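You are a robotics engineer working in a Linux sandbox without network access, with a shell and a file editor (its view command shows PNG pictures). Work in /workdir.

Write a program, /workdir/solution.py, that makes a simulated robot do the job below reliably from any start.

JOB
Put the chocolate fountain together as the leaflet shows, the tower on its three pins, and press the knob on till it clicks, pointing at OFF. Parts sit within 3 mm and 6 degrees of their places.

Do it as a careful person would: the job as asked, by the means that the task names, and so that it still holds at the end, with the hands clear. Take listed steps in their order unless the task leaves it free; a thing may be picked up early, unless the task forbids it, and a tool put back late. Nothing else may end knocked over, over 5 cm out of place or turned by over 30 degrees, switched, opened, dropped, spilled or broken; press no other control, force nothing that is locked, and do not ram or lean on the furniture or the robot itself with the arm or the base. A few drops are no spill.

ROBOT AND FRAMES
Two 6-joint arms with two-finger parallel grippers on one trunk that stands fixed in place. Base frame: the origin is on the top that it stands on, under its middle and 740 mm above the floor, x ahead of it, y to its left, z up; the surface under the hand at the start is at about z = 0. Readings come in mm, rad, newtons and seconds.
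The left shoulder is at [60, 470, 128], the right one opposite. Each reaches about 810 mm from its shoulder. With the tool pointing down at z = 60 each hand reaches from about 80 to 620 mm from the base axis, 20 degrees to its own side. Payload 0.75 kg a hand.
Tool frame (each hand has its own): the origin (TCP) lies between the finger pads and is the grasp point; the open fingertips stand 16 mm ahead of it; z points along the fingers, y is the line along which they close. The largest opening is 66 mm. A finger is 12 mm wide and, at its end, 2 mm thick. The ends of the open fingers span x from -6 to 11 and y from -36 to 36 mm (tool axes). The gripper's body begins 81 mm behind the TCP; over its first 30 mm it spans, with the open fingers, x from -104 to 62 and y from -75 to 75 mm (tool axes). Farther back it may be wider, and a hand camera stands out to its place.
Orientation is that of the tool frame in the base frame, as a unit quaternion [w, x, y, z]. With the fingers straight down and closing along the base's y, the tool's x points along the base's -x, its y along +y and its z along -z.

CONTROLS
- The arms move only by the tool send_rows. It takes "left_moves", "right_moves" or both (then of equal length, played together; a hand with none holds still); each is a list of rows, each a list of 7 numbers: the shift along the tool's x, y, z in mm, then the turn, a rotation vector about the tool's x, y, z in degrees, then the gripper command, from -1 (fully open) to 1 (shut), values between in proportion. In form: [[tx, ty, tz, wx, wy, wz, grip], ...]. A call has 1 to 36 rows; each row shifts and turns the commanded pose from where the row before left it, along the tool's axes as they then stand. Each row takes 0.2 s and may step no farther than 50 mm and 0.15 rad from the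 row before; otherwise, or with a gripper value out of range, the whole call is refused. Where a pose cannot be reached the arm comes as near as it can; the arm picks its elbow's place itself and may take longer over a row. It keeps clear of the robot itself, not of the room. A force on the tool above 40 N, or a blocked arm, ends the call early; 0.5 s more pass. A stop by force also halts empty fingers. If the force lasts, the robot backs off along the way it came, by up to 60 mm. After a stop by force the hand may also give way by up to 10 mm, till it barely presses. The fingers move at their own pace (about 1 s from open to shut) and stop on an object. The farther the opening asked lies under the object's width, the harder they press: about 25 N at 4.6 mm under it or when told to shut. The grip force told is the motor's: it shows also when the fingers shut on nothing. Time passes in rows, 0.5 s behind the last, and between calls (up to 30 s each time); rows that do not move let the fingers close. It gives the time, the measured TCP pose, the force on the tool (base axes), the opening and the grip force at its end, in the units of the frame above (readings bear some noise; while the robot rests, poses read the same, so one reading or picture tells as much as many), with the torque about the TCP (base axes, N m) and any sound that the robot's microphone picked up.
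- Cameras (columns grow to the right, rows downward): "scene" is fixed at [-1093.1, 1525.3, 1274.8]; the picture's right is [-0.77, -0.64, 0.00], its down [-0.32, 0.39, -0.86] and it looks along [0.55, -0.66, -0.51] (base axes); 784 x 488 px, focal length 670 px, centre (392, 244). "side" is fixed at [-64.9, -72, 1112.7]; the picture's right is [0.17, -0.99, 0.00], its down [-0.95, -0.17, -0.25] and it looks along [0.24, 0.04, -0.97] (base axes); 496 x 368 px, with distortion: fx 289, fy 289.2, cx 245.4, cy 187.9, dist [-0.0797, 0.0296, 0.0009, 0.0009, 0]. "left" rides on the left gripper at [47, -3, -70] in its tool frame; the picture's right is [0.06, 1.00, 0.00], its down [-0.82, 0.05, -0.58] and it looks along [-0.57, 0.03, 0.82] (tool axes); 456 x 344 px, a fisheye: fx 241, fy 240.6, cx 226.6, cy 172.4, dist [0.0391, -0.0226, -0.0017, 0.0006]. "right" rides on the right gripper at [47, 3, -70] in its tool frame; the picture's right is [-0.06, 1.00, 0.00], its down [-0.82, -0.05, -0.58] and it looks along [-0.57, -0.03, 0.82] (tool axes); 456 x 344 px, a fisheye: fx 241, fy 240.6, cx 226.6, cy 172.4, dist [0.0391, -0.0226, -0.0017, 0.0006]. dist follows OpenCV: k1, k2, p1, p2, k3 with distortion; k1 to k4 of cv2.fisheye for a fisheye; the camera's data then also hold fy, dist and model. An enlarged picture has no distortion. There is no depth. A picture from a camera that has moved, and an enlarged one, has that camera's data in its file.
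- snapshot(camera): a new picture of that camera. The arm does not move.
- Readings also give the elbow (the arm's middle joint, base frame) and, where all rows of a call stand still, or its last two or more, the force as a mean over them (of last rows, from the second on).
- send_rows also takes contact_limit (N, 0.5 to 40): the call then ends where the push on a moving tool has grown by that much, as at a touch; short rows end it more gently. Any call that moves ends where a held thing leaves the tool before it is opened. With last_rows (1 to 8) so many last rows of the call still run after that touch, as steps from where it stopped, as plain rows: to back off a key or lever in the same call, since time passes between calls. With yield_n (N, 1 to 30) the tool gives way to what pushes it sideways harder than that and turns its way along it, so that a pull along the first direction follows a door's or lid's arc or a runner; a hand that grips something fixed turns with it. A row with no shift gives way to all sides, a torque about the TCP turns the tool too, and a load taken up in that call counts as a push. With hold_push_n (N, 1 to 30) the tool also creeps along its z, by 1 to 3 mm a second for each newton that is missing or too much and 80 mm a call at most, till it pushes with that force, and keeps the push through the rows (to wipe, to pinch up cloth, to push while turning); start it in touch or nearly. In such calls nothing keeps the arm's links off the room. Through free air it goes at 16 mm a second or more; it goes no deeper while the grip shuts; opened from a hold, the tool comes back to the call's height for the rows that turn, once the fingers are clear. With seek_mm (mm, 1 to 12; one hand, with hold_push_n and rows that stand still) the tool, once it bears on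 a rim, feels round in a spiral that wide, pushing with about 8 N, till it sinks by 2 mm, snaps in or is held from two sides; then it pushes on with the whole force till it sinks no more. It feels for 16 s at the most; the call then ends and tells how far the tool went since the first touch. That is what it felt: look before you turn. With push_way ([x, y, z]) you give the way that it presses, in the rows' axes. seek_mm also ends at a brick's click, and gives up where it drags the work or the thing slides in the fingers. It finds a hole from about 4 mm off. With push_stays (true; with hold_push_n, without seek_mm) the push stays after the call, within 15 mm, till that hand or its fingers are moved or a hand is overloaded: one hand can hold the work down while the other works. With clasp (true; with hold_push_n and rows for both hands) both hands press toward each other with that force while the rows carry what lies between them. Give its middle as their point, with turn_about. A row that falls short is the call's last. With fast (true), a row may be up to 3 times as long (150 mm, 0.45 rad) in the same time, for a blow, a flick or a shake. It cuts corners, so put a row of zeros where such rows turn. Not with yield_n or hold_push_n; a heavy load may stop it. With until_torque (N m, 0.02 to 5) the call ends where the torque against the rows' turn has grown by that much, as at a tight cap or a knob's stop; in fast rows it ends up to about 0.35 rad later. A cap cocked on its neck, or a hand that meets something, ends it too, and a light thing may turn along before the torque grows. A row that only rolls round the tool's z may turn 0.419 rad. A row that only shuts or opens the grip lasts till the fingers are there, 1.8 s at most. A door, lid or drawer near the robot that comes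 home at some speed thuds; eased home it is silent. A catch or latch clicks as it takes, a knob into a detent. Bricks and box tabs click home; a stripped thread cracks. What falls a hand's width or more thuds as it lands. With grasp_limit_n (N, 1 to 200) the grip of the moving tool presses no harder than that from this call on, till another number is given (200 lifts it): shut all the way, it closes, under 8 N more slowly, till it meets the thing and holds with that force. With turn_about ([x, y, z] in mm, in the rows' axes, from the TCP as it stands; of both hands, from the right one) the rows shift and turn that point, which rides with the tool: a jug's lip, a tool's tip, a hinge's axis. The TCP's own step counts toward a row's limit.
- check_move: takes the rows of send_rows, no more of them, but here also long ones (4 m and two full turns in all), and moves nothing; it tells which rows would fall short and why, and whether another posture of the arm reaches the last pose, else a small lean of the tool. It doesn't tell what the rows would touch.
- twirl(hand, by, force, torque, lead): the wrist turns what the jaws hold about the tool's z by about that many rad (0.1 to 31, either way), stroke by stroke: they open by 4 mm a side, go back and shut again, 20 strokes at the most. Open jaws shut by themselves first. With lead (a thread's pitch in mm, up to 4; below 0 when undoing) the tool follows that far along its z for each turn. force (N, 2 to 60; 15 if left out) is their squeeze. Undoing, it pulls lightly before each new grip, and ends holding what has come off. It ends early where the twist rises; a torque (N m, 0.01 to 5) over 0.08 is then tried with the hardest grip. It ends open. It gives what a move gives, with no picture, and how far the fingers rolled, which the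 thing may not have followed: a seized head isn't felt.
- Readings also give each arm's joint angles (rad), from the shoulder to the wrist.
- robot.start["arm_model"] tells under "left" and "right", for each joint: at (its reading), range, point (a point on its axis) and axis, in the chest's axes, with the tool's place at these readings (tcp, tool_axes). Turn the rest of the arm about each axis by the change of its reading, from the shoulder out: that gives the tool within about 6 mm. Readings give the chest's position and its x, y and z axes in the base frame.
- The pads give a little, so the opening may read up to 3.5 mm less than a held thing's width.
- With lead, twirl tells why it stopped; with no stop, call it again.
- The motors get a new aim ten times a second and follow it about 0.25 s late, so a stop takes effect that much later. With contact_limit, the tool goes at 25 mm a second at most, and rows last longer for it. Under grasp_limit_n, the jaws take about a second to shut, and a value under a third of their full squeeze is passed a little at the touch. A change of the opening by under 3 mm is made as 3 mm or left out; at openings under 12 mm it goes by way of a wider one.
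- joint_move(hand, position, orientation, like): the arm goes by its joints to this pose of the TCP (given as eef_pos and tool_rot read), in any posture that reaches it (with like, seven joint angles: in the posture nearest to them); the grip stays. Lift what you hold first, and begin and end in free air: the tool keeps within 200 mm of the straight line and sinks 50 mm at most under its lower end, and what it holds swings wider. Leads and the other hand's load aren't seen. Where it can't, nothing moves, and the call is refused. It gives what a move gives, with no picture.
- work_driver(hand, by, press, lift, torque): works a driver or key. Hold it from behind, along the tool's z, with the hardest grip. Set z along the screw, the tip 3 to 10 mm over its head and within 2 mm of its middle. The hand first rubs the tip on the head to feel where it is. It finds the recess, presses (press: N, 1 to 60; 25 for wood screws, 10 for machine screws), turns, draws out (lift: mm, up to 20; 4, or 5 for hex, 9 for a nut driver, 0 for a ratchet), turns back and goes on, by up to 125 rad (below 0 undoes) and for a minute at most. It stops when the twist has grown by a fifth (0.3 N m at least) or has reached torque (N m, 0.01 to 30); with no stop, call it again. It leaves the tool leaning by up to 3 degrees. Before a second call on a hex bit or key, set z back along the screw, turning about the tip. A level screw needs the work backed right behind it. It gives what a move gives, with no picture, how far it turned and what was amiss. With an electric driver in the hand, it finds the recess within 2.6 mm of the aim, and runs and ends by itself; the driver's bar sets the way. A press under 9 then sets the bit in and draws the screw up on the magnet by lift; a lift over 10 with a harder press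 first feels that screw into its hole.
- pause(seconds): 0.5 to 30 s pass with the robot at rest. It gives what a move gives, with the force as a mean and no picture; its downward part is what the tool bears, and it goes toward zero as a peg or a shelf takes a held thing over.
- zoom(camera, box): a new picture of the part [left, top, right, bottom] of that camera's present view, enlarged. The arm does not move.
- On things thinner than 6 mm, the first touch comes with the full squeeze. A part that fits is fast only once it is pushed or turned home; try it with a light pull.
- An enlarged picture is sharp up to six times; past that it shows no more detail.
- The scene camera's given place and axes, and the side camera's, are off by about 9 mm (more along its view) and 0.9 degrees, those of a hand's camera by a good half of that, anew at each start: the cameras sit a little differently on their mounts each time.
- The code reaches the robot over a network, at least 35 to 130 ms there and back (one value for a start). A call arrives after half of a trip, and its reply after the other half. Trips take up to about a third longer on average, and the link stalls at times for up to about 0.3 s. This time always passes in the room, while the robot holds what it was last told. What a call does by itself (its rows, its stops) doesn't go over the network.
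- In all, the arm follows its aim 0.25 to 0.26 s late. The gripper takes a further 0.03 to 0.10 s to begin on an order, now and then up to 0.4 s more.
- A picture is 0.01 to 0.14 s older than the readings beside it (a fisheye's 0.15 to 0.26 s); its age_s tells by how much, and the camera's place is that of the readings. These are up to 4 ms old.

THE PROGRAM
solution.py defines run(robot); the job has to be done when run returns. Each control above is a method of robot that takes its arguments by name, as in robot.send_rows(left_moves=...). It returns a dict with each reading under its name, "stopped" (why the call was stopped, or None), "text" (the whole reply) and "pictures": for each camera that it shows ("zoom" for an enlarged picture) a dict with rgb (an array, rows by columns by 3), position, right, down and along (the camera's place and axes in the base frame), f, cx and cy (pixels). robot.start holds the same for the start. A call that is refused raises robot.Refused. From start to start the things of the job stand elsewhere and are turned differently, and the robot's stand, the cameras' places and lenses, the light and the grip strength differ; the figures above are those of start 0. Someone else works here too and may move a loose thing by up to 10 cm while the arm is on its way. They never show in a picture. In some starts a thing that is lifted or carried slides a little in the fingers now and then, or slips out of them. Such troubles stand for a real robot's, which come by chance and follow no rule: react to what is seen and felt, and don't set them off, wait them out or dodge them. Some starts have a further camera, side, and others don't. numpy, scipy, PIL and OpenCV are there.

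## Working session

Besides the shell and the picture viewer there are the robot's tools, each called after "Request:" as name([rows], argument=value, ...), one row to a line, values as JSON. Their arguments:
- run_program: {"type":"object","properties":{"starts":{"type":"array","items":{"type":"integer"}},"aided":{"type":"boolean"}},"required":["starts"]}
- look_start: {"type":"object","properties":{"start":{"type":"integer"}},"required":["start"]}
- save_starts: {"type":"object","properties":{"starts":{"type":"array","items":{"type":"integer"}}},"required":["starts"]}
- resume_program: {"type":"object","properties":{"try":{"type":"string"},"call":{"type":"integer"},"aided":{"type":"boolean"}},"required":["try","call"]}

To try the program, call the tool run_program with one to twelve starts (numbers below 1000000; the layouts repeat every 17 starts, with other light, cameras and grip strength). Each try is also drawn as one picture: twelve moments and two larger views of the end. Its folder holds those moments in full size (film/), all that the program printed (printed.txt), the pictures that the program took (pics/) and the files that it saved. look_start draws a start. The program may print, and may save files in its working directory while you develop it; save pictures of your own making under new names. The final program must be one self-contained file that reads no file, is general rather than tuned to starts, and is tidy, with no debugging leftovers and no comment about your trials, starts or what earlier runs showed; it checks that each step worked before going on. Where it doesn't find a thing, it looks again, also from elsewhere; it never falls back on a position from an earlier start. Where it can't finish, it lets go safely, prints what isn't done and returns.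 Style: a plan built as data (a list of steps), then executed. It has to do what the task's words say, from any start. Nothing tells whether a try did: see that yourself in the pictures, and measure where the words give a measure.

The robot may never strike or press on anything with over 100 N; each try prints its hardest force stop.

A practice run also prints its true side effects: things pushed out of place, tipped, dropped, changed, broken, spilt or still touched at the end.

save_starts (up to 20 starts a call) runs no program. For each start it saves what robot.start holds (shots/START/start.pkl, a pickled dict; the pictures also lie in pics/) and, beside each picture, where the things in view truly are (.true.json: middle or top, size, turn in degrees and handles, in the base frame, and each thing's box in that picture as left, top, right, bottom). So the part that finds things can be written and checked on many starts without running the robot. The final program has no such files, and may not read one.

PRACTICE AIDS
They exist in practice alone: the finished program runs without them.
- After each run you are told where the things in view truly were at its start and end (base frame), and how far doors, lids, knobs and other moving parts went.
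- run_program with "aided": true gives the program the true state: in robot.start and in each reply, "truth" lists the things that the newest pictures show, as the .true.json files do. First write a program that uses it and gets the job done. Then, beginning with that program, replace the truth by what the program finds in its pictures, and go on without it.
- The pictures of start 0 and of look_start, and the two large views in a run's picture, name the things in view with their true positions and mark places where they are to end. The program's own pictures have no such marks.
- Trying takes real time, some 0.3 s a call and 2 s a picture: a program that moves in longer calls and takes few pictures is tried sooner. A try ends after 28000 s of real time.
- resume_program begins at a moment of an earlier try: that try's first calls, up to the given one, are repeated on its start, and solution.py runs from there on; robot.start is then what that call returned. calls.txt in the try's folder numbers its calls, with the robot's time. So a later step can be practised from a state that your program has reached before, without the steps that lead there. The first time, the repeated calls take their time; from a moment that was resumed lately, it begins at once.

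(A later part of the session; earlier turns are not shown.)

```bash
cd /workdir && cat src/g_motion.py src/h_planning.py src/i_spotting.py
```

```text
# ----------------------------------------------------------------------------------------------
# Moving the arms. Their joints are soft and stick, so each is led by what it would lag.
# ----------------------------------------------------------------------------------------------

OPEN, SHUT = -1.0, 1.0
ROWS_PER_CALL = 36
LANDING_NOISE = rad(0.35)
ROW_UNITS = np.repeat([1, 180 / np.pi], 3)


class Trouble(Exception):
    """Something did not go as planned."""


def read_pose(reply, side):
    w, x, y, z = reply[side + "_tool_rot"]
    return frame(reply[side + "_eef_pos"], Rotation.from_quat([x, y, z, w]).as_matrix())


def expected_lag(joints):
    """How far the joints sag from their command, and how wide their friction's dead band is."""
    load = np.hypot(*links(joints)[1][3, :2]) / 500
    return rad([0, 0.9 * load - 0.1, 0.25, 0, 0.05, 0]), rad([0.1, 0.5 + 0.5 * load, 0.35, 0.1, 0.2, 0.15])


class Arms:
    """Sends joint paths as rows and keeps the world's joint readings up to date."""

    def __init__(self, robot, world):
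        self.robot, self.world, self.reply = robot, world, robot.start
        self.aim, self.shoulder = {}, {}
        self.grip = dict.fromkeys(SIDES, OPEN)
        self.extra_lead = {side: np.zeros((2, 6)) for side in SIDES}
        self.aim_unsure = set(SIDES)
        for side in SIDES:
            picture, tool = robot.start["pictures"][side], read_pose(robot.start, side)
            shoulder = np.add(robot.start["chest position"], robot.start["arm_model"][side]["point"][1])
            axes = Rotation.from_matrix(np.column_stack([picture[k] for k in ("right", "down", "along")])).as_matrix()
            self.aim[side], self.shoulder[side] = tool, frame(shoulder)
            world.add_arm(side, shoulder, self.read_joints(side), inv(tool) @ frame(picture["position"], axes))

    def read_joints(self, side):
        return solve_joints(inv(self.shoulder[side]) @ read_pose(self.reply, side))

    def gap(self, side):
        return self.reply[side + "_finger_gap"]

    def take(self, reply):
        if "left_eef_pos" in reply:
            self.reply = reply
            for side in SIDES:
                self.world.move_arm(side, self.read_joints(side))
        return reply

    def command(self, side, joints, ways):
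        """The pose to command so that joints moving in these ways (-1, 0, 1) come to these readings."""
        sag, band = expected_lag(joints)
        down, up = self.extra_lead[side]
        lead = (up + down) / 2 - sag + ways * np.maximum(band + (up - down) / 2, 0)
        return self.shoulder[side] @ links(joints + lead)[2]

    def send(self, side, poses, **options):
        rows = []
        for pose in poses:
            step = six_of(inv(self.aim[side]) @ pose)
            parts = int(max(norm(step[:3]) / 48, norm(step[3:]) / 0.145)) + 1
            for k in range(parts):
                row = np.round(six_of(inv(self.aim[side]) @ pose) / (parts - k) * ROW_UNITS, 1)
                self.aim[side] = self.aim[side] @ nudge(row / ROW_UNITS)
                rows.append([*row.tolist(), self.grip[side]])
        for first in range(0, len(rows), ROWS_PER_CALL):
            reply = self.take(self.robot.send_rows(**{side + "_moves": rows[first:first + ROWS_PER_CALL]}, **options))
            cut_short = reply["stopped"] or next((key for key in reply if "out of reach" in key), None)
            if cut_short:
                self.aim[side] = read_pose(reply, side)
                self.aim_unsure.add(side)
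                raise Trouble(f"the {side} arm stopped short: {cut_short}")

    def follow(self, side, path, learning):
        """Goes through joint readings, one to a row, and then eases the lead off."""
        path = np.vstack([self.world.joints[side], path])
        needed = np.abs(path - path[0]).max(0) * JOINT_LEVERS > 0.3
        ways = np.sign(np.diff(path, axis=0)) * needed
        rows = [(path[0], ways[0]), *zip(path[1:], ways), (path[-1], ways[-1]), (path[-1], np.zeros(6))]
        self.send(side, [self.command(side, *row) for row in rows])
        log("follow", side, data=dict(side=side, path=path, ways=ways[-1], read=self.world.joints[side], aim=solve_joints(inv(self.shoulder[side]) @ self.aim[side]), lead=self.extra_lead[side].copy(), held=[n for n, p in self.world.parent.items() if p == side and n in BULKS]))
        missed = np.clip(path[-1] - self.world.joints[side], -0.02, 0.02)
        missed = learning * (missed - np.clip(missed, -LANDING_NOISE, LANDING_NOISE) * [0.7, 0.4, 0.5, 0.8, 0.7, 0.8])
        self.extra_lead[side] += missed * np.array([ways[-1] < 0, ways[-1] > 0])

    def swing(self, side, stops, pace):
        """Goes by straight lines of the joints through some stops, at up to so many mm a row."""
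        stops = np.vstack([self.world.joints[side], stops])
        run = np.concatenate([[0], np.cumsum(norm(np.diff(stops, axis=0) * [450, 450, 400, 280, 280, 280], axis=1) + 1e-6)])
        count = int(1.4 * run[-1] / pace) + 3
        speed = np.minimum(1, np.sin((np.arange(count) + 0.5) / count * np.pi) * 1.5)
        reached = np.cumsum(speed) / speed.sum() * run[-1]
        self.extra_lead[side] *= 0.8
        self.follow(side, np.column_stack([np.interp(reached, run, column) for column in stops.T]), 0.7)

    def glide(self, side, goal, pace=6.0, learning=0.9):
        """Takes the tool along a straight line to a true pose, at so many mm a row."""
        start = self.world.pose(side)
        step = six_of(inv(start) @ goal)
        count = int(max(norm(step[:3]), 200 * norm(step[3:])) / pace) + 1
        shares = np.concatenate([np.arange(1, count), [count - 0.25] * (count > 1), [count]]) / count
        path = np.array([self.world.joints_for(side, start @ nudge(share * step)) for share in shares])
        if (path < JOINTS_LOW - 0.04).any() or (path > JOINTS_HIGH + 0.04).any():
            raise Trouble(f"the {side} arm cannot reach along its line")
        self.follow(side, path, learning)

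    def miss(self, side, goal, point):
        """How far a point that rides with the tool is from where the goal would put it."""
        return apply(goal, point) - apply(self.world.pose(side), point)

    def trim(self, side, goal, point=TIP, within=0.4, tries=6):
        """Glides to a pose again and again till a point of the tool is there."""
        for _ in range(tries):
            if norm(self.miss(side, goal, point) * [1, 1, 0.4]) < within and norm(rotvec(inv(goal) @ self.world.pose(side))) < 0.015:
                return
            self.glide(side, goal)

    def seek(self, side, down, force, width):
        """Presses along a way of the base frame, feeling round for a hole, till the tool sinks no more."""
        way = self.world.pose(side)[:3, :3].T @ down
        rows = [[0, 0, 0, 0, 0, 0, self.grip[side]]] * 5
        reply = self.take(self.robot.send_rows(**{side + "_moves": rows}, hold_push_n=force, seek_mm=width, push_way=way.tolist()))
        self.aim[side] = read_pose(reply, side)
        self.aim_unsure.add(side)
        return reply

    def set_grip(self, side, grip):
        self.grip[side] = grip
        self.send(side, [self.aim[side]] * 3)

    def regain_aim(self, side):
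        """After a stop the commanded pose is not known exactly; a move by the joints sets it anew."""
        if side in self.aim_unsure:
            pose = read_pose(self.reply, side)
            x, y, z, w = Rotation.from_matrix(pose[:3, :3]).as_quat().tolist()
            self.take(self.robot.joint_move(hand=side, position=pose[:3, 3].tolist(), orientation=[w, x, y, z],
                                            like=self.reply[side + "_joint angles"]))
            self.aim[side] = pose
            self.aim_unsure.remove(side)
# ----------------------------------------------------------------------------------------------
# Keeping clear: postures, paths and places to look from
# ----------------------------------------------------------------------------------------------

TRAVEL_ROOM = 18.0
UNSEEN = [Block(box((-400, 900), (-900, 900), (-10, 175)), drawn=False),    # what may stand where nothing is known yet
          Block([(x, y, z) for x, z in ((390, 0), (520, 275), (900, 275), (900, 0)) for y in (-900, 900)], drawn=False)]


class Room:
    """What is in the way of one arm as the world stands now; the other arm may be given in several postures."""

    def __init__(self, world, side, gap=FULLY_OPEN, without=(), other_postures=None):
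        self.world, self.side = world, side
        standing = [name for name in BULKS if name in world.slot and name not in without and world.parent[name] not in SIDES]
        self.obstacles = [(inv(world.pose(name)), block) for name in standing for block in BULKS[name]]
        self.obstacles += [(inv(pose), block) for pose, block in ROBOT_BULKS]
        self.obstacles += [(np.eye(4), block) for block in UNSEEN if not world.surveyed]
        self.feet = [(inv(world.pose(each + " shoulder")), block) for each in SIDES for block in ARM_FOOT]
        self.wall = apply(world.pose("leaflet"), (193, 0, 0))[0] if "leaflet" in world.slot else 700.0
        self.tool_balls = np.vstack([HAND_BALLS, finger_balls(gap), self.load(side)])
        other = OTHER[side]
        other_balls = np.vstack([HAND_BALLS, [(0, y, z, r) for y in (-35, 35) for z, r in ((0, 22), (-50, 35))], self.load(other)[::3]])
        self.other = np.vstack([world.balls(other, joints, other_balls) for joints in other_postures or [world.joints[other]]])

    def load(self, side):
        held = [name for name in BULKS if self.world.parent.get(name) == side]
        return np.vstack([np.zeros((0, 4)), *(part_balls(name, self.world.local[name]) for name in held)])

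    def free(self, points, obstacles=None):
        """How far points are from everything that stands."""
        return np.min([block.distance(apply(back, points)) for back, block in obstacles or self.obstacles], axis=0)

    def from_other_arm(self, points):
        return (cdist(points, self.other[:, :3]) - self.other[:, 3]).min(1)

    def room(self, postures):
        """The least distance between the arm and anything else, for each posture."""
        balls = np.array([self.world.balls(self.side, joints, self.tool_balls) for joints in postures])
        points, radii = balls[:, 4:, :3].reshape(-1, 3), balls[:, 4:, 3].ravel()
        free = np.min([self.free(points, self.obstacles + self.feet), points[:, 2], self.wall - points[:, 0],
                       self.from_other_arm(points) - 15], axis=0)
        return (free - radii).reshape(len(balls), -1).min(1)

    def passable(self, stops):
        """Whether straight lines of the joints through the stops keep their distance; near the ends it may be less."""
        path = np.vstack([np.linspace(a, b, int(np.abs((b - a) * JOINT_LEVERS).sum() / 20) + 2) for a, b in zip(stops, stops[1:])])
        run = np.concatenate([[0], np.cumsum(norm(np.diff(path, axis=0) * JOINT_LEVERS, axis=1))])
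        first, last = self.room(path[[0, -1]])
        wanted = np.minimum(TRAVEL_ROOM, np.minimum(first - 1 + 0.1 * run, last - 1 + 0.1 * (run[-1] - run)))
        return all((self.room(path[k::4]) >= wanted[k::4]).all() for k in range(min(4, len(path))))

    def exits(self, joints):
        """Postures above and behind one, to go by."""
        tool = links(joints)[2]
        back = -unit(tool[:3, 3] * [1, 1, 0])
        poses = [shifted(tool, up * UP + way * back) for up, way in ((50, 0), (110, 0), (110, 60), (190, 20), (190, 120), (280, 100))]
        return [[]] + [[q] for q in map(solve_joints, poses) if strain(q) < np.inf and self.passable([joints, q])]

    def route(self, goal):
        """The stops of a clear way from the present joints to a goal."""
        start = self.world.joints[self.side]
        if self.passable([start, goal]):
            return [goal]
        ends = list(product(self.exits(start), self.exits(goal)))
        random = np.random.default_rng(0)
        detours = [[]] + [[(start + goal) / 2 + random.normal([0, -0.45, 0, 0, 0, 0], [0.35, 0.25, 0.3, 0.3, 0.3, 0.3])] for _ in range(25)]
        routes = [[start, *a, *via, *b, goal] for a, b in ends for via in detours if not via or strain(via[0]) < np.inf]
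        routes.sort(key=lambda stops: norm(np.diff(stops, axis=0) * JOINT_LEVERS, axis=1).sum() + 100 * len(stops))
        routes = [stops for stops in routes if self.room(stops[1:-1] or [goal]).min() > TRAVEL_ROOM][:150]
        for stops in routes:
            if self.passable(stops):
                return stops[1:]
        raise Trouble(f"no clear way for the {self.side} arm")

    def viewpoints(self, target, slants, distances, size=40.0, bearing=None):
        """Postures, best first, whose camera has a point in clear sight in the free part of its picture.

        Slants are the wished angles of the line of sight from straight down, the first liked best.
        """
        mount = self.world.local[self.side + " camera"]
        sight = mount[:3, :3] @ rot_x(rad(14)) @ UP
        offset = np.arctan2(-sight[0], sight[2])
        options = []
        for (i, slant), (k, distance), azimuth in product(enumerate(slants), enumerate(distances), around(24)):
            axes = pointing(azimuth, rad(slant) - offset)
            eye = target - distance * axes @ sight
            joints = self.world.joints_for(self.side, frame(eye - axes @ mount[:3, 3], axes))
            aside = 0 if bearing is None else 3 * np.cos(azimuth - bearing) ** 2
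            travel = 0.15 * norm(joints - self.world.joints[self.side])
            options.append((strain(joints) + 0.4 * i + 0.4 * k + aside + travel, joints, eye))
        for cost, joints, eye in sorted(options, key=lambda option: option[0]):
            if cost == np.inf:
                return
            line = eye + np.outer(np.linspace(0.1, 1 - size / norm(target - eye), 20), target - eye)
            if self.room([joints])[0] > TRAVEL_ROOM + 5 and self.free(line).min() > 0 and self.from_other_arm(line).min() > 0:
                yield joints


def part_balls(name, pose):
    corners = apply(pose, np.vstack([block.corners for block in BULKS[name]]))
    return np.column_stack([corners, np.zeros(len(corners))])
# ----------------------------------------------------------------------------------------------
# Spotting things on the table by their colours and silhouettes
# ----------------------------------------------------------------------------------------------

COLOUR_OF = {"base": "red", "basin": "pale", "auger": "pale", "tower": "brown", "large tier": "pale",
             "middle tier": "pale", "small tier": "pale", "crown": "brown", "knob": "pale"}

Find = namedtuple("Find", "score name pose")


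def colour_masks(rgb):
    """Colours are judged against the table's wood, which takes out the light and the camera's cast."""
    logs = np.log(cv2.GaussianBlur(rgb.astype(np.float32), (0, 0), 1.0) + 8)
    red, yellow, light = logs[..., 0] - logs[..., 1], logs[..., 1] - logs[..., 2], logs[..., 0]
    woody = (red > 0.12) & (red < 0.6) & (yellow > 0.4) & (light > 4)
    wood = [np.median(a[woody]) for a in (red, yellow, light)] if woody.sum() > 500 else [0.33, 0.7, 5.0]
    red, yellow, light = red / wood[0], yellow / wood[1], light - wood[2]
    masks = {"pale": (yellow < 0.45) & (red < 0.62) & (light > -0.9),
             "red": (red > 2.6) & (light > -0.55),
             "brown": (red > 0.9) & (light < -0.55) & (yellow < 0.95 * red)}
    masks["wood"] = (yellow > 0.5) & (light > -1.1) & ~masks["red"] & ~masks["brown"]
    return masks


def grown(mask, pixels):
    return cv2.dilate(mask.astype(np.uint8), cv2.getStructuringElement(cv2.MORPH_ELLIPSE, (2 * pixels + 1,) * 2)) > 0


def silhouette(picture, blocks, pose):
    """The pixels that some blocks cover, and how many they would cover in an endless picture."""
    mask, area = np.zeros(picture.rgb.shape[:2], np.uint8), 0.0
    for block in blocks:
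        corners = apply(pose, block.corners)
        if (corners[:, 2] > 1).any():
            halfway = (corners[:, None] + corners[None, ::max(1, len(corners) // 8)]).reshape(-1, 3) / 2
            hull = cv2.convexHull(picture.project(np.vstack([corners, halfway])).clip(-3000, 3000).round().astype(np.int32))
            cv2.fillConvexPoly(mask, hull, 1)
            area = max(area, cv2.contourArea(hull))
    return mask > 0, max(area, mask.sum(), 1)


def blobs(mask):
    """The larger patches of a mask, each filled out to its convex hull."""
    mask = cv2.morphologyEx(mask.astype(np.uint8), cv2.MORPH_OPEN, np.ones((2, 2), np.uint8))
    mask = cv2.morphologyEx(mask, cv2.MORPH_CLOSE, np.ones((4, 4), np.uint8))
    for contour in cv2.findContours(mask, cv2.RETR_EXTERNAL, cv2.CHAIN_APPROX_SIMPLE)[0]:
        hull = cv2.convexHull(contour)
        if cv2.contourArea(hull) > 50:
            yield cv2.fillConvexPoly(np.zeros_like(mask), hull, 1) > 0


def on_level(picture, camera, mask, height):
    """Where the ray through a mask's middle comes down to a height."""
    moments = cv2.moments(mask.astype(np.uint8))
    ray = camera[:3, :3] @ picture.rays([moments["m10"] / moments["m00"], moments["m01"] / moments["m00"]])[0]
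    return camera[:3, 3] + ray * (height - camera[2, 3]) / min(ray[2], -0.05)


def cover(picture, camera, clear, blob, name, yaw):
    """Stands a part on the table so that it covers a blob; tells how well it does, and its pose."""
    foot = STAND_HEIGHT if name == "auger" else 0.0
    height = foot + BULKS[name][-1].middle[2]
    aim = on_level(picture, camera, blob, height)
    pose = upright([*aim[:2], foot], yaw)
    for _ in range(3):
        mask, area = silhouette(picture, BULKS[name], inv(camera) @ pose)
        mask &= clear
        if not 0.4 < mask.sum() / blob.sum() < 2.5:
            return 0.0, pose, mask
        pose = shifted(pose, aim - on_level(picture, camera, mask, height))
    return (mask & blob).sum() / (mask | blob).sum() * min(1, mask.sum() / area / 0.8), pose, mask


def spot_parts(picture, camera, clear, names):
    """All that a picture shows of the named parts standing on the table, by silhouette and then by edges."""
    masks = colour_masks(picture.rgb)
    for colour in {COLOUR_OF[name] for name in names}:
        for blob in blobs(masks[colour] & clear):
            rim = grown(blob, 8) & ~grown(blob, 3) & clear
            if not rim.any() or masks["wood"][rim].mean() < 0.4:
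                continue
            for name in (name for name in names if COLOUR_OF[name] == colour):
                overlap, pose, mask = max((cover(picture, camera, clear, blob & clear, name, yaw)
                                           for yaw in around(12 if name == "base" else 1)), key=lambda option: option[0])
                if overlap > 0.5:
                    shape = SHAPES[name] if name == "base" else SHAPES[name][:1]
                    fit = fit_shape([picture], shape, inv(camera) @ pose, spread_of([6, 6, 3], [2, 2, 10]), tries=2)
                    yield Find(overlap * np.sqrt(fit.match), name, shifted(pose, (camera @ fit.pose - pose)[:3, 3] * [1, 1, 0]))


def footprint(name):
    return norm(BULKS[name][0].corners[:, :2], axis=1).max()


def best_finds(finds, taken):
    """One pose for each part: those that most pictures agree on come first, and none where another stands."""
    def agreeing(find):
        return [each for each in finds if each.name == find.name and norm((each.pose - find.pose)[:2, 3]) < 30]

    def support(find):
        return sum(each.score - 0.4 for each in agreeing(find))

    finds, chosen = [find for find in finds if find.score > 0.45], {}
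    for find in sorted(finds, key=lambda find: -support(find) * find.score):
        apart = all(norm((find.pose - pose)[:2, 3]) > 0.85 * (footprint(find.name) + footprint(other))
                    for other, pose in {**taken, **chosen}.items())
        if find.name not in chosen and support(find) > 0.15 and apart:
            chosen[find.name] = frame(np.median([each.pose[:3, 3] for each in agreeing(find)], axis=0), find.pose[:3, :3])
    return chosen


MAP_CELL = 6.0
MAP = np.mgrid[-100:900:MAP_CELL, -800:800:MAP_CELL].transpose(1, 2, 0)


def table_map(picture, camera, clear):
    """Seen from above, which cells of the table a picture shows as wood, and which as pale."""
    points = apply(inv(camera), np.pad(MAP.reshape(-1, 2), ((0, 0), (0, 1))))
    pixels = picture.project(points).astype(np.float32).reshape(MAP.shape)
    masks = colour_masks(picture.rgb)
    return [cv2.remap((masks[colour] & clear).astype(np.float32), pixels, None, cv2.INTER_NEAREST) for colour in ("wood", "pale")]


def spot_leaflet(maps):
    """The leaflet's foot: a pale strip of its width where no picture shows wood, with wood before and beside it."""
    wood, pale = np.max(maps, axis=0)
    bare = wood - pale * (1 - wood)
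    half = BOARD[:, 1].max()
    offsets = np.mgrid[-45:46, -45:46].transpose(1, 2, 0) * MAP_CELL
    options = []
    for yaw in rad(np.arange(-45, 46, 3)):
        x, y = (offsets @ rot_z(yaw)[:2, :2]).transpose(2, 0, 1)
        strip, within, beside = (x > 0) & (x < 40), np.abs(y) < half, (np.abs(y) > half) & (np.abs(y) < half + 30)
        zones = [(-1, strip & within), (1, (x < 0) & (x > -30) & within), (0.5, strip & beside),
                 (-0.5, strip & within & (np.abs(y) > half - 30))]
        score = cv2.filter2D(bare, -1, sum(weight * zone / zone.sum() for weight, zone in zones).astype(np.float32)) / 3
        cell = np.unravel_index(score.argmax(), score.shape)
        options.append(Find(score[cell], "leaflet", upright([*MAP[cell], 0], yaw)))
    return max(options, key=lambda find: find.score)
```

```bash
cd /workdir && cat src/j_eyes.py src/k_grasps.py src/m_plan.py src/n_worker.py
```

```text
# ----------------------------------------------------------------------------------------------
# Looking: every fit of a known thing improves the knowledge of the thing and of the arm
# ----------------------------------------------------------------------------------------------

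ON_TABLE = spread_of([15, 15, 0.3], [0.2, 0.2, 6])
ROUND_ON_TABLE = spread_of([10, 10, 0.3], [0.2, 0.2, 0.1])
SLACK = spread_of(0.5, 0.3)
GOOD_MATCH = 0.5

FOLD = {"basin": 3, "tower": 3, "auger": 1, "knob": 1}     # the parts that are not round, and their symmetry

Shot = namedtuple("Shot", "side joints picture")


def bounds(name):
    """A ball around a thing, in its own frame."""
    corners = np.vstack([block.corners for block in BULKS[name]])
    middle = (corners.min(0) + corners.max(0)) / 2
    return middle, norm(corners - middle, axis=1).max()


class Eyes:
    def __init__(self, robot, world, arms):
        self.robot, self.world, self.arms = robot, world, arms
        self.lens = {side: Picture(robot.start["pictures"][side]) for side in SIDES}
        self.keyed = {"base", "leaflet"}    # the things whose turn about their axis is known

    def things(self):
        return [name for name in SHAPES if name in self.world.slot]

    def shape(self, name):
        return SHAPES[name] if name in self.keyed else SHAPES[name][:1]

    def shoot(self, side):
        return Shot(side, dict(self.world.joints), Picture(self.robot.snapshot(camera=side)["pictures"][side]))

    def close_up(self, side, point, radius):
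        """A picture of a ball in the base frame, enlarged where that shows more."""
        lens, seen = self.lens[side], apply(self.world.pose(None, side + " camera"), point)
        half = max(38, radius * lens.f[0] / norm(seen))
        if half > 125:
            return self.shoot(side).picture
        u, v = np.clip(lens.project(seen)[0], half, lens.size - half)
        reply = self.robot.zoom(camera=side, box=[round(a) for a in (u - half, v - half, u + half, v + half)])
        return Picture(reply["pictures"]["zoom"])

    def portrait(self, side, name, margin=8):
        middle, radius = bounds(name)
        return self.close_up(side, apply(self.world.pose(name), middle), radius + margin)

    def recall(self, joints):
        for side in SIDES:
            self.world.move_arm(side, joints[side])

    def screens(self, side, name):
        """The shapes that may hide a thing from a camera, with their poses."""
        camera = side + " camera"
        middle, radius = bounds(name)
        target = apply(self.world.pose(name, camera), middle)
        screens = [(finger_shape(self.arms.gap(each)) + (HAND_SHAPE if each != side else []), self.world.pose(each, camera))
                   for each in SIDES]
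        for other in self.things():
            pose, (middle, reach) = self.world.pose(other, camera), bounds(other)
            centre = apply(pose, middle)
            nearest = target * np.clip(centre @ target / (target @ target), 0, 1)
            if other != name and norm(centre - nearest) < radius + reach:
                screens.append((SHAPES[other], pose))
        return screens

    def fit(self, name, side, pictures, shape=None):
        camera = side + " camera"
        return fit_shape(pictures, shape or self.shape(name), self.world.pose(name, camera),
                         2 * self.world.doubt(name, camera) + SLACK, self.screens(side, name))

    def measure(self, name, side, pictures, shape=None, least=GOOD_MATCH):
        """Fits a thing near where it is thought to be, and learns from that if the fit is good."""
        fit = self.fit(name, side, pictures, shape)
        good = fit.match > least and fit.count >= 20 and fit.surprise() < 25
        log("measure", name, side, good, round(fit.match, 2), fit.count, round(fit.surprise(), 1), six_of(inv(fit.guess) @ fit.pose) * ROW_UNITS, fit=fit)
        if good:
            self.world.learn(name, side + " camera", fit.pose, fit.information, fit.pull)
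        return good

    def find_turn(self, name, side, pictures):
        """Finds how a part is turned about its axis by its pins, holes, blade or pointer."""
        camera = side + " camera"
        pose, doubt = self.world.pose(name, camera), 2 * self.world.doubt(name, camera) + SLACK
        doubt[5], doubt[:, 5], doubt[5, 5] = 0, 0, rad(6) ** 2
        screens = self.screens(side, name) + [(SHAPES[name][:1], pose)]
        marks, fits = SHAPES[name][1:] + [STAND] * (name == "auger"), []
        for yaw in np.arange(0, 2 * np.pi / FOLD[name], rad(15 if name == "auger" else 10)):
            turn = adjoint(upright(0 * UP, -yaw))
            fits.append(fit_shape(pictures, marks, pose @ upright(0 * UP, yaw), turn @ doubt @ turn.T, screens, 2))
        best = max(fits, key=lambda fit: fit.match * min(1, fit.count / 12) - 0.003 * fit.surprise())
        log("turn", name, np.array([fit.match for fit in fits]), best.count, fit=best)
        if best.match < GOOD_MATCH:
            return False
        self.world.turn(name, yaw_of(inv(pose) @ best.pose))
        self.world.loosen(name, spread_of(0, [0, 0, 3]))
        self.world.learn(name, camera, best.pose, best.information, best.pull)
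        self.keyed.add(name)
        return self.measure(name, side, pictures)

    def find_fingers(self, shot):
        """Learns how the camera sits on its hand from the open fingers in its picture."""
        camera = shot.side + " camera"
        guess, spread = self.world.pose(shot.side, camera), spread_of([4.5, 4.5, 2], 0.3)
        fit = max((fit_shape([shot.picture], finger_shape(self.arms.gap(shot.side)), guess @ nudge([0, 0, depth, 0, 0, 0]), spread)
                   for depth in range(-9, 10, 3)), key=lambda fit: fit.match)
        log("fingers", shot.side, round(fit.match, 2), six_of(inv(guess) @ fit.pose) * ROW_UNITS)
        if fit.match > GOOD_MATCH:
            self.world.learn(shot.side, camera, fit.pose, fit.information / 4, fit.pull / 4)

    def clear_part(self, shot, without):
        """The pixels of a picture that neither the robot nor a known thing covers."""
        camera, picture = shot.side + " camera", shot.picture
        covers = [(finger_shape(self.arms.gap(shot.side)), self.world.pose(shot.side, camera))]
        covers += [([block], self.world.pose(None, camera) @ pose) for pose, block in ROBOT_BULKS[:1]]
        covers += [(BULKS[name], self.world.pose(name, camera)) for name in self.things() if name not in without]
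        covered = np.any([silhouette(picture, blocks, pose)[0] for blocks, pose in covers], axis=0)
        pixels = np.indices(covered.shape)[::-1].reshape(2, -1).T
        return ~grown(covered, 4) & picture.holds(pixels, 0).reshape(covered.shape)

    def in_each(self, shots):
        """Goes through earlier pictures with the arms as they were then."""
        now = dict(self.world.joints)
        for shot in shots:
            self.recall(shot.joints)
            yield shot
        self.recall(now)

    def spot(self, shots, names):
        """Finds things anywhere on the table in some pictures; tells which ones."""
        if names == ["leaflet"]:
            find = spot_leaflet([table_map(shot.picture, self.world.pose(shot.side + " camera"), self.clear_part(shot, names))
                                 for shot in self.in_each(shots)])
            log("leaflet", find.score)
            found = {"leaflet": find.pose} if find.score > 0.5 else {}
        else:
            finds = [find for shot in self.in_each(shots)
                     for find in spot_parts(shot.picture, self.world.pose(shot.side + " camera"), self.clear_part(shot, names), names)]
            found = best_finds(finds, {name: self.world.pose(name) for name in self.things()
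                                       if name not in (*names, "leaflet") and self.world.parent[name] not in SIDES})
        for name, pose in found.items():
            self.world.put(name, None, pose, ON_TABLE if name == "base" else ROUND_ON_TABLE)
            self.keyed -= {name} - {"base", "leaflet"}
        nearest_first = sorted(shots, key=lambda shot: min([self.slant(shot, name) for name in found], default=0))
        for shot in self.in_each(nearest_first):
            for name in found.keys() - {"leaflet", "auger"}:    # print and blade would mislead the fit
                self.measure(name, shot.side, [shot.picture])
        return list(found)

    def slant(self, shot, name):
        tool = self.world.local[shot.side + " shoulder"] @ links(shot.joints[shot.side])[2]
        return norm(self.world.pose(name)[:2, 3] - tool[:2, 3])
# ----------------------------------------------------------------------------------------------
# Choosing a hand and a grasp with which a part can be taken and also set down
# ----------------------------------------------------------------------------------------------

HOME = np.array([0, -0.55, 1.55, 0, 1.6, 0])
PAD = TIP - 4 * UP                  # the point of the tool that comes to a part's axis
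WORK_ROOM = 9.0
FINGER_ALLOWANCE = 8.5              # fingers may come so much nearer to things than the rest of the arm

Hold = namedtuple("Hold", "height width tilts")     # tilts of the hand in degrees, the best liked first
HOLDS = {
    "basin": [Hold(18.5, 59.1, (10, 0, 20, -10, -20))],
    "auger": [Hold(130.0, 21.0, (20, 30, 10, 40, 50))],
    "tower": [Hold(152.0, 30.7, (30, 40, 20, 50, 60)), Hold(119.0, 36.9, (40, 50, 60))],
    "large tier": [Hold(34.5, 51.0, (40, 35, 45, 50, -40, -50))],
    "middle tier": [Hold(30.5, 45.0, (35, 30, 40, 45, 50, -40, -50))],
    "small tier": [Hold(26.5, 39.0, (25, 15, 35, 45, 50, -30, -45))],
    "crown": [Hold(25.0, 58.0, (20, 10, 30, 40, 50, -30))],
    "knob": [Hold(10.0, 28.6, (20, 15, 30, 10, 40, 0, -20, -30))],
}

Grasp = namedtuple("Grasp", "pose width dislike")   # the tool's pose in the part's frame
Move = namedtuple("Move", "side grasp goal")


def grasps(name):
    """The basin is held across two of its pins, every other part across its axis."""
    if name == "basin":
        lines = [(polar(-PIN_CIRCLE / 2, pin), pin + flip) for pin in THIRDS for flip in (0, np.pi)]
    else:
        lines = [(0 * UP, azimuth) for azimuth in around(24)]
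    for k, hold in enumerate(HOLDS[name]):
        for (i, tilt), (middle, azimuth) in product(enumerate(hold.tilts), lines):
            axes = pointing(azimuth, rad(tilt))
            yield Grasp(frame(middle + hold.height * UP - axes @ PAD, axes), hold.width, 0.25 * i + 0.5 * k)


def opening_for(grasp):
    return min(FULLY_OPEN, grasp.width + 22)


def hover(tool):
    """The pose from which the open hand comes to a grasp, and to which it leaves."""
    return shifted(tool, 25 * UP - 55 * tool[:3, 2])


class Chooser:
    """Rates the ways of one hand to a part, at the part's present pose or at a goal."""

    def __init__(self, world, side, name):
        self.world, self.side, self.name = world, side, name
        self.room = Room(world, side, without=[name], other_postures=[HOME])
        self.known = {}

    def rate(self, pose, grasp, rise):
        """The awkwardness of the postures from the hover to the grasp and up by a rise; infinite if they don't work."""
        tool = pose @ grasp.pose
        key = (rise, *tool[:3].round(1).ravel())
            tools = [tool, hover(tool), shifted(tool, rise / 2 * UP), shifted(tool, rise * UP)]
            postures = np.array([self.world.joints_for(self.side, each) for each in tools])
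            self.known[key] = max(map(strain, postures))
            if self.known[key] < np.inf:
                self.room.tool_balls = np.vstack([HAND_BALLS, finger_balls(opening_for(grasp)) - [0, 0, 0, FINGER_ALLOWANCE]])
                from_part = min((block.distance(apply(grasp.pose, HAND_BALLS[:, :3])) - HAND_BALLS[:, 3]).min() for block in BULKS[self.name])
                room = min(self.room.room(postures).min(), from_part + 5)
                self.known[key] += 3 * np.exp((WORK_ROOM - room) / 6) if room > WORK_ROOM else np.inf


def choose_move(world, name, goals, rise, start=None):
    """The best hand, grasp and goal for bringing a part down on one of some goals from a rise above."""
    start = world.pose(name) if start is None else start
    options = []
    for side in SIDES:
        chooser = Chooser(world, side, name)
        for grasp in grasps(name):
            taking = chooser.rate(start, grasp, LIFT)
            for goal in goals if taking < np.inf else []:
                turn = abs(wrap(yaw_of(inv(start) @ goal)))
                options.append((taking + chooser.rate(goal, grasp, rise) + grasp.dislike + 0.05 * turn, Move(side, grasp, goal)))
    return min(options, key=lambda option: option[0], default=(np.inf, None))


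LIFT = 45.0
# ----------------------------------------------------------------------------------------------
# The leaflet's steps
# ----------------------------------------------------------------------------------------------

# A part goes onto another at a seat, in one of so many turns. It comes down from above, and at each
# gate (its height over the seat, and the point of it that leads) a hole meets what goes into it.
Step = namedtuple("Step", "part onto seat turns gates")
PLAN = [
    Step("basin", "base", (0, 0, 61.4), 3, (28.6, 10.4)),
    Step("auger", "base", (0, 0, 71.8), 4, (18.2,)),
    Step("tower", "basin", (0, 0, 12), 3, (158.4, 14)),
    Step("large tier", "tower", (0, 0, 38.1), 24, (103.6, 37.9)),
    Step("middle tier", "tower", (0, 0, 80.0), 24, (65.7, 34)),
    Step("small tier", "tower", (0, 0, 118.0), 24, (31.7,)),
    Step("crown", "tower", (0, 0, 154), 24, (12,)),
    Step("knob", "base", (*SHAFT[:2], 30), 1, (11.6,)),
]
# ----------------------------------------------------------------------------------------------
# Doing the job
# ----------------------------------------------------------------------------------------------

SURVEY = {"right": [(260, -90), (400, -130), (260, -320), (100, -200)], "left": [(380, 150), (480, 330), (280, 420), (150, 220)]}
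SURVEY_ORDER = [["base"], ["basin", "tower"], ["large tier", "middle tier", "small tier", "crown", "knob", "auger"], ["leaflet"]]
IN_HAND = spread_of([0.8, 0.8, 0.8], [1.0, 1.0, 1.5])
SEATED = spread_of([0.7, 0.7, 0.3], [0.4, 0.4, 2.0])


class Worker:
    def __init__(self, robot):
        self.robot, self.world = robot, World()
        self.arms = Arms(robot, self.world)
        self.eyes = Eyes(robot, self.world, self.arms)

    def room(self, side, **options):
        return Room(self.world, side, self.arms.gap(side), **options)

    def go(self, side, joints, pace=35):
        self.arms.regain_aim(side)
        if np.abs(joints - self.world.joints[side]).max() > 0.03:
            self.arms.swing(side, self.room(side).route(joints), pace)

    def open_to(self, side, gap):
        self.arms.set_grip(side, float(1 - 2 * gap / FULLY_OPEN))

    def survey(self):
        shots = []
        for side in SIDES:
            self.arms.regain_aim(side)
        for side, points in SURVEY.items():
            for k, point in enumerate(points):
                joints = next(self.room(side).viewpoints(np.array([*point, 0.0]), (20, 10, 30, 40, 50), (430, 380, 480), 260), None)
                if joints is not None:
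                    self.go(side, joints)
                    shots.append(self.eyes.shoot(side))
                    if k == 0:
                        self.eyes.find_fingers(shots[-1])
            self.go(side, HOME)
        for names in SURVEY_ORDER:
            self.eyes.spot(shots, names)
        self.world.put("stand", None, shifted(self.world.pose("auger"), -STAND_HEIGHT * UP), ROUND_ON_TABLE)
        self.world.surveyed = True

    def examine(self, name):
        """A close look at a part on the table."""
        pose = self.world.pose(name)
        target = apply(pose, bounds(name)[0])
        side = min(SIDES, key=lambda each: norm(self.world.pose(each + " shoulder")[:2, 3] - target[:2]))
        self.go(OTHER[side], HOME)
        slants, distances = {"auger": ((55, 45, 65), (240, 280)), "tower": ((35, 45, 25), (260, 300))}.get(name, ((25, 35, 15, 45), (230, 270)))
        self.go(side, next(self.room(side, without=()).viewpoints(target, slants, distances, bounds(name)[1] + 5)))
        pictures = [self.eyes.portrait(side, name, 15)]
        if name != "auger":
            self.eyes.measure(name, side, pictures)
        if name in FOLD:
            self.eyes.find_turn(name, side, pictures)

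    def take(self, name, move):
        side = move.side
        self.go(OTHER[side], HOME)
        self.go(side, self.world.joints_for(side, hover(self.world.pose(name) @ move.grasp.pose)))
        self.open_to(side, opening_for(move.grasp))
        self.eyes.measure(name, side, [self.eyes.portrait(side, name)])
        tool = self.world.pose(name) @ move.grasp.pose
        self.arms.glide(side, (tool + hover(tool)) / 2 if name != "basin" else tool + 0.3 * (hover(tool) - tool))
        self.eyes.measure(name, side, [self.eyes.portrait(side, name)])
        tool = self.world.pose(name) @ move.grasp.pose
        self.arms.glide(side, tool, 4)
        self.arms.trim(side, tool, PAD, 0.7, 3)
        self.eyes.measure(name, side, [self.eyes.portrait(side, name)])
        log("before grip", six_of(inv(move.grasp.pose) @ self.world.pose(side, name)) * ROW_UNITS)
        self.arms.set_grip(side, SHUT)
        log("gap", self.arms.gap(side), move.grasp.width, self.arms.reply[side + "_gripper_force"])
        self.world.hang(name, side)
        self.world.loosen(name, IN_HAND)
        self.arms.glide(side, shifted(self.world.pose(side), LIFT * UP), 5)
        self.eyes.measure(name, side, [self.eyes.portrait(side, name)])
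        log("in hand", six_of(move.grasp.pose @ self.world.local[name]) * ROW_UNITS, self.arms.gap(side))

    def set_on(self, step, move, seat):
        side, name = move.side, step.part
        other = OTHER[side]

        def tool_at(height):
            return self.world.pose(step.onto) @ shifted(seat, height * UP) @ inv(self.world.local[name])

        def off():
            return six_of(inv(seat) @ self.world.pose(name, step.onto)) * ROW_UNITS

        def look(height):
            self.world.loosen(name, spread_of(0.2, 0.3))
            picture = self.eyes.shoot(side).picture
            for each in (name, step.onto):
                self.eyes.measure(each, side, [picture])
            log("own view", off())
            if watching:
                picture = self.eyes.close_up(other, apply(self.world.pose(name), bounds(name)[0] / 2), bounds(name)[1] + 15)
                for each in (step.onto, name):
                    self.eyes.measure(each, other, [picture])
                log("both views", off())

        top = step.gates[0] + (32 if "tier" in name else 10)
        self.go(side, self.world.joints_for(side, tool_at(top)), 25)
        postures = [self.world.joints_for(side, tool_at(h)) for h in (top, 0)]
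        target = apply(self.world.pose(step.onto) @ seat, (0, 0, step.gates[-1] + 10))
        view = next(self.room(other, other_postures=postures).viewpoints(target, (65, 75, 55, 45), (240, 280, 330), 100, heading(tool_at(0)[:3, 2])), None)
        watching = view is not None
        if watching:
            self.go(other, view)
        look(top)
        for gate in step.gates:
            self.arms.glide(side, tool_at(gate + 4))
            look(gate + 4)
            self.arms.trim(side, tool_at(gate + 3), self.world.local[name][:3, 3], 0.5, 4)
            log("at gate", gate, off())
            self.arms.glide(side, tool_at(gate - 5), 2, 0)
            log("past gate", off(), self.arms.reply[side + "_ft_force"])
            look(gate - 5)
            if off()[2] > gate - 2:
                self.arms.seek(side, -UP, 6, 3)
                log("sought", off(), self.arms.reply["time_s"])
                look(0)
                self.arms.regain_aim(side)
                log("regained", off())
                if off()[2] > gate - 2:
                    raise Trouble("blocked")
        self.arms.glide(side, tool_at(-1), 4, 0)
        log("down", off(), self.arms.reply[side + "_ft_force"], self.arms.reply.get("sound"))
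        look(0)
        self.open_to(side, opening_for(move.grasp))
        self.world.hang(name, step.onto)
        self.world.loosen(name, spread_of(1.5, 1.5))
        self.arms.glide(side, hover(self.world.pose(side)))
        look(0)
        log("RESULT", name, off())

    def do(self, step):
        self.examine(step.part)
        seats = [upright(step.seat, yaw) for yaw in around(step.turns)]
        onto = self.world.pose(step.onto)
        cost, move = choose_move(self.world, step.part, [onto @ seat for seat in seats], step.gates[0] + (32 if "tier" in step.part else 10))
        if cost == np.inf:
            raise Trouble("no way")
        log("move", move.side, cost, (self.world.pose(step.part) @ move.grasp.pose)[:3, 2], (move.goal @ move.grasp.pose)[:3, 2])
        self.take(step.part, move)
        self.set_on(step, move, inv(onto) @ move.goal)
```

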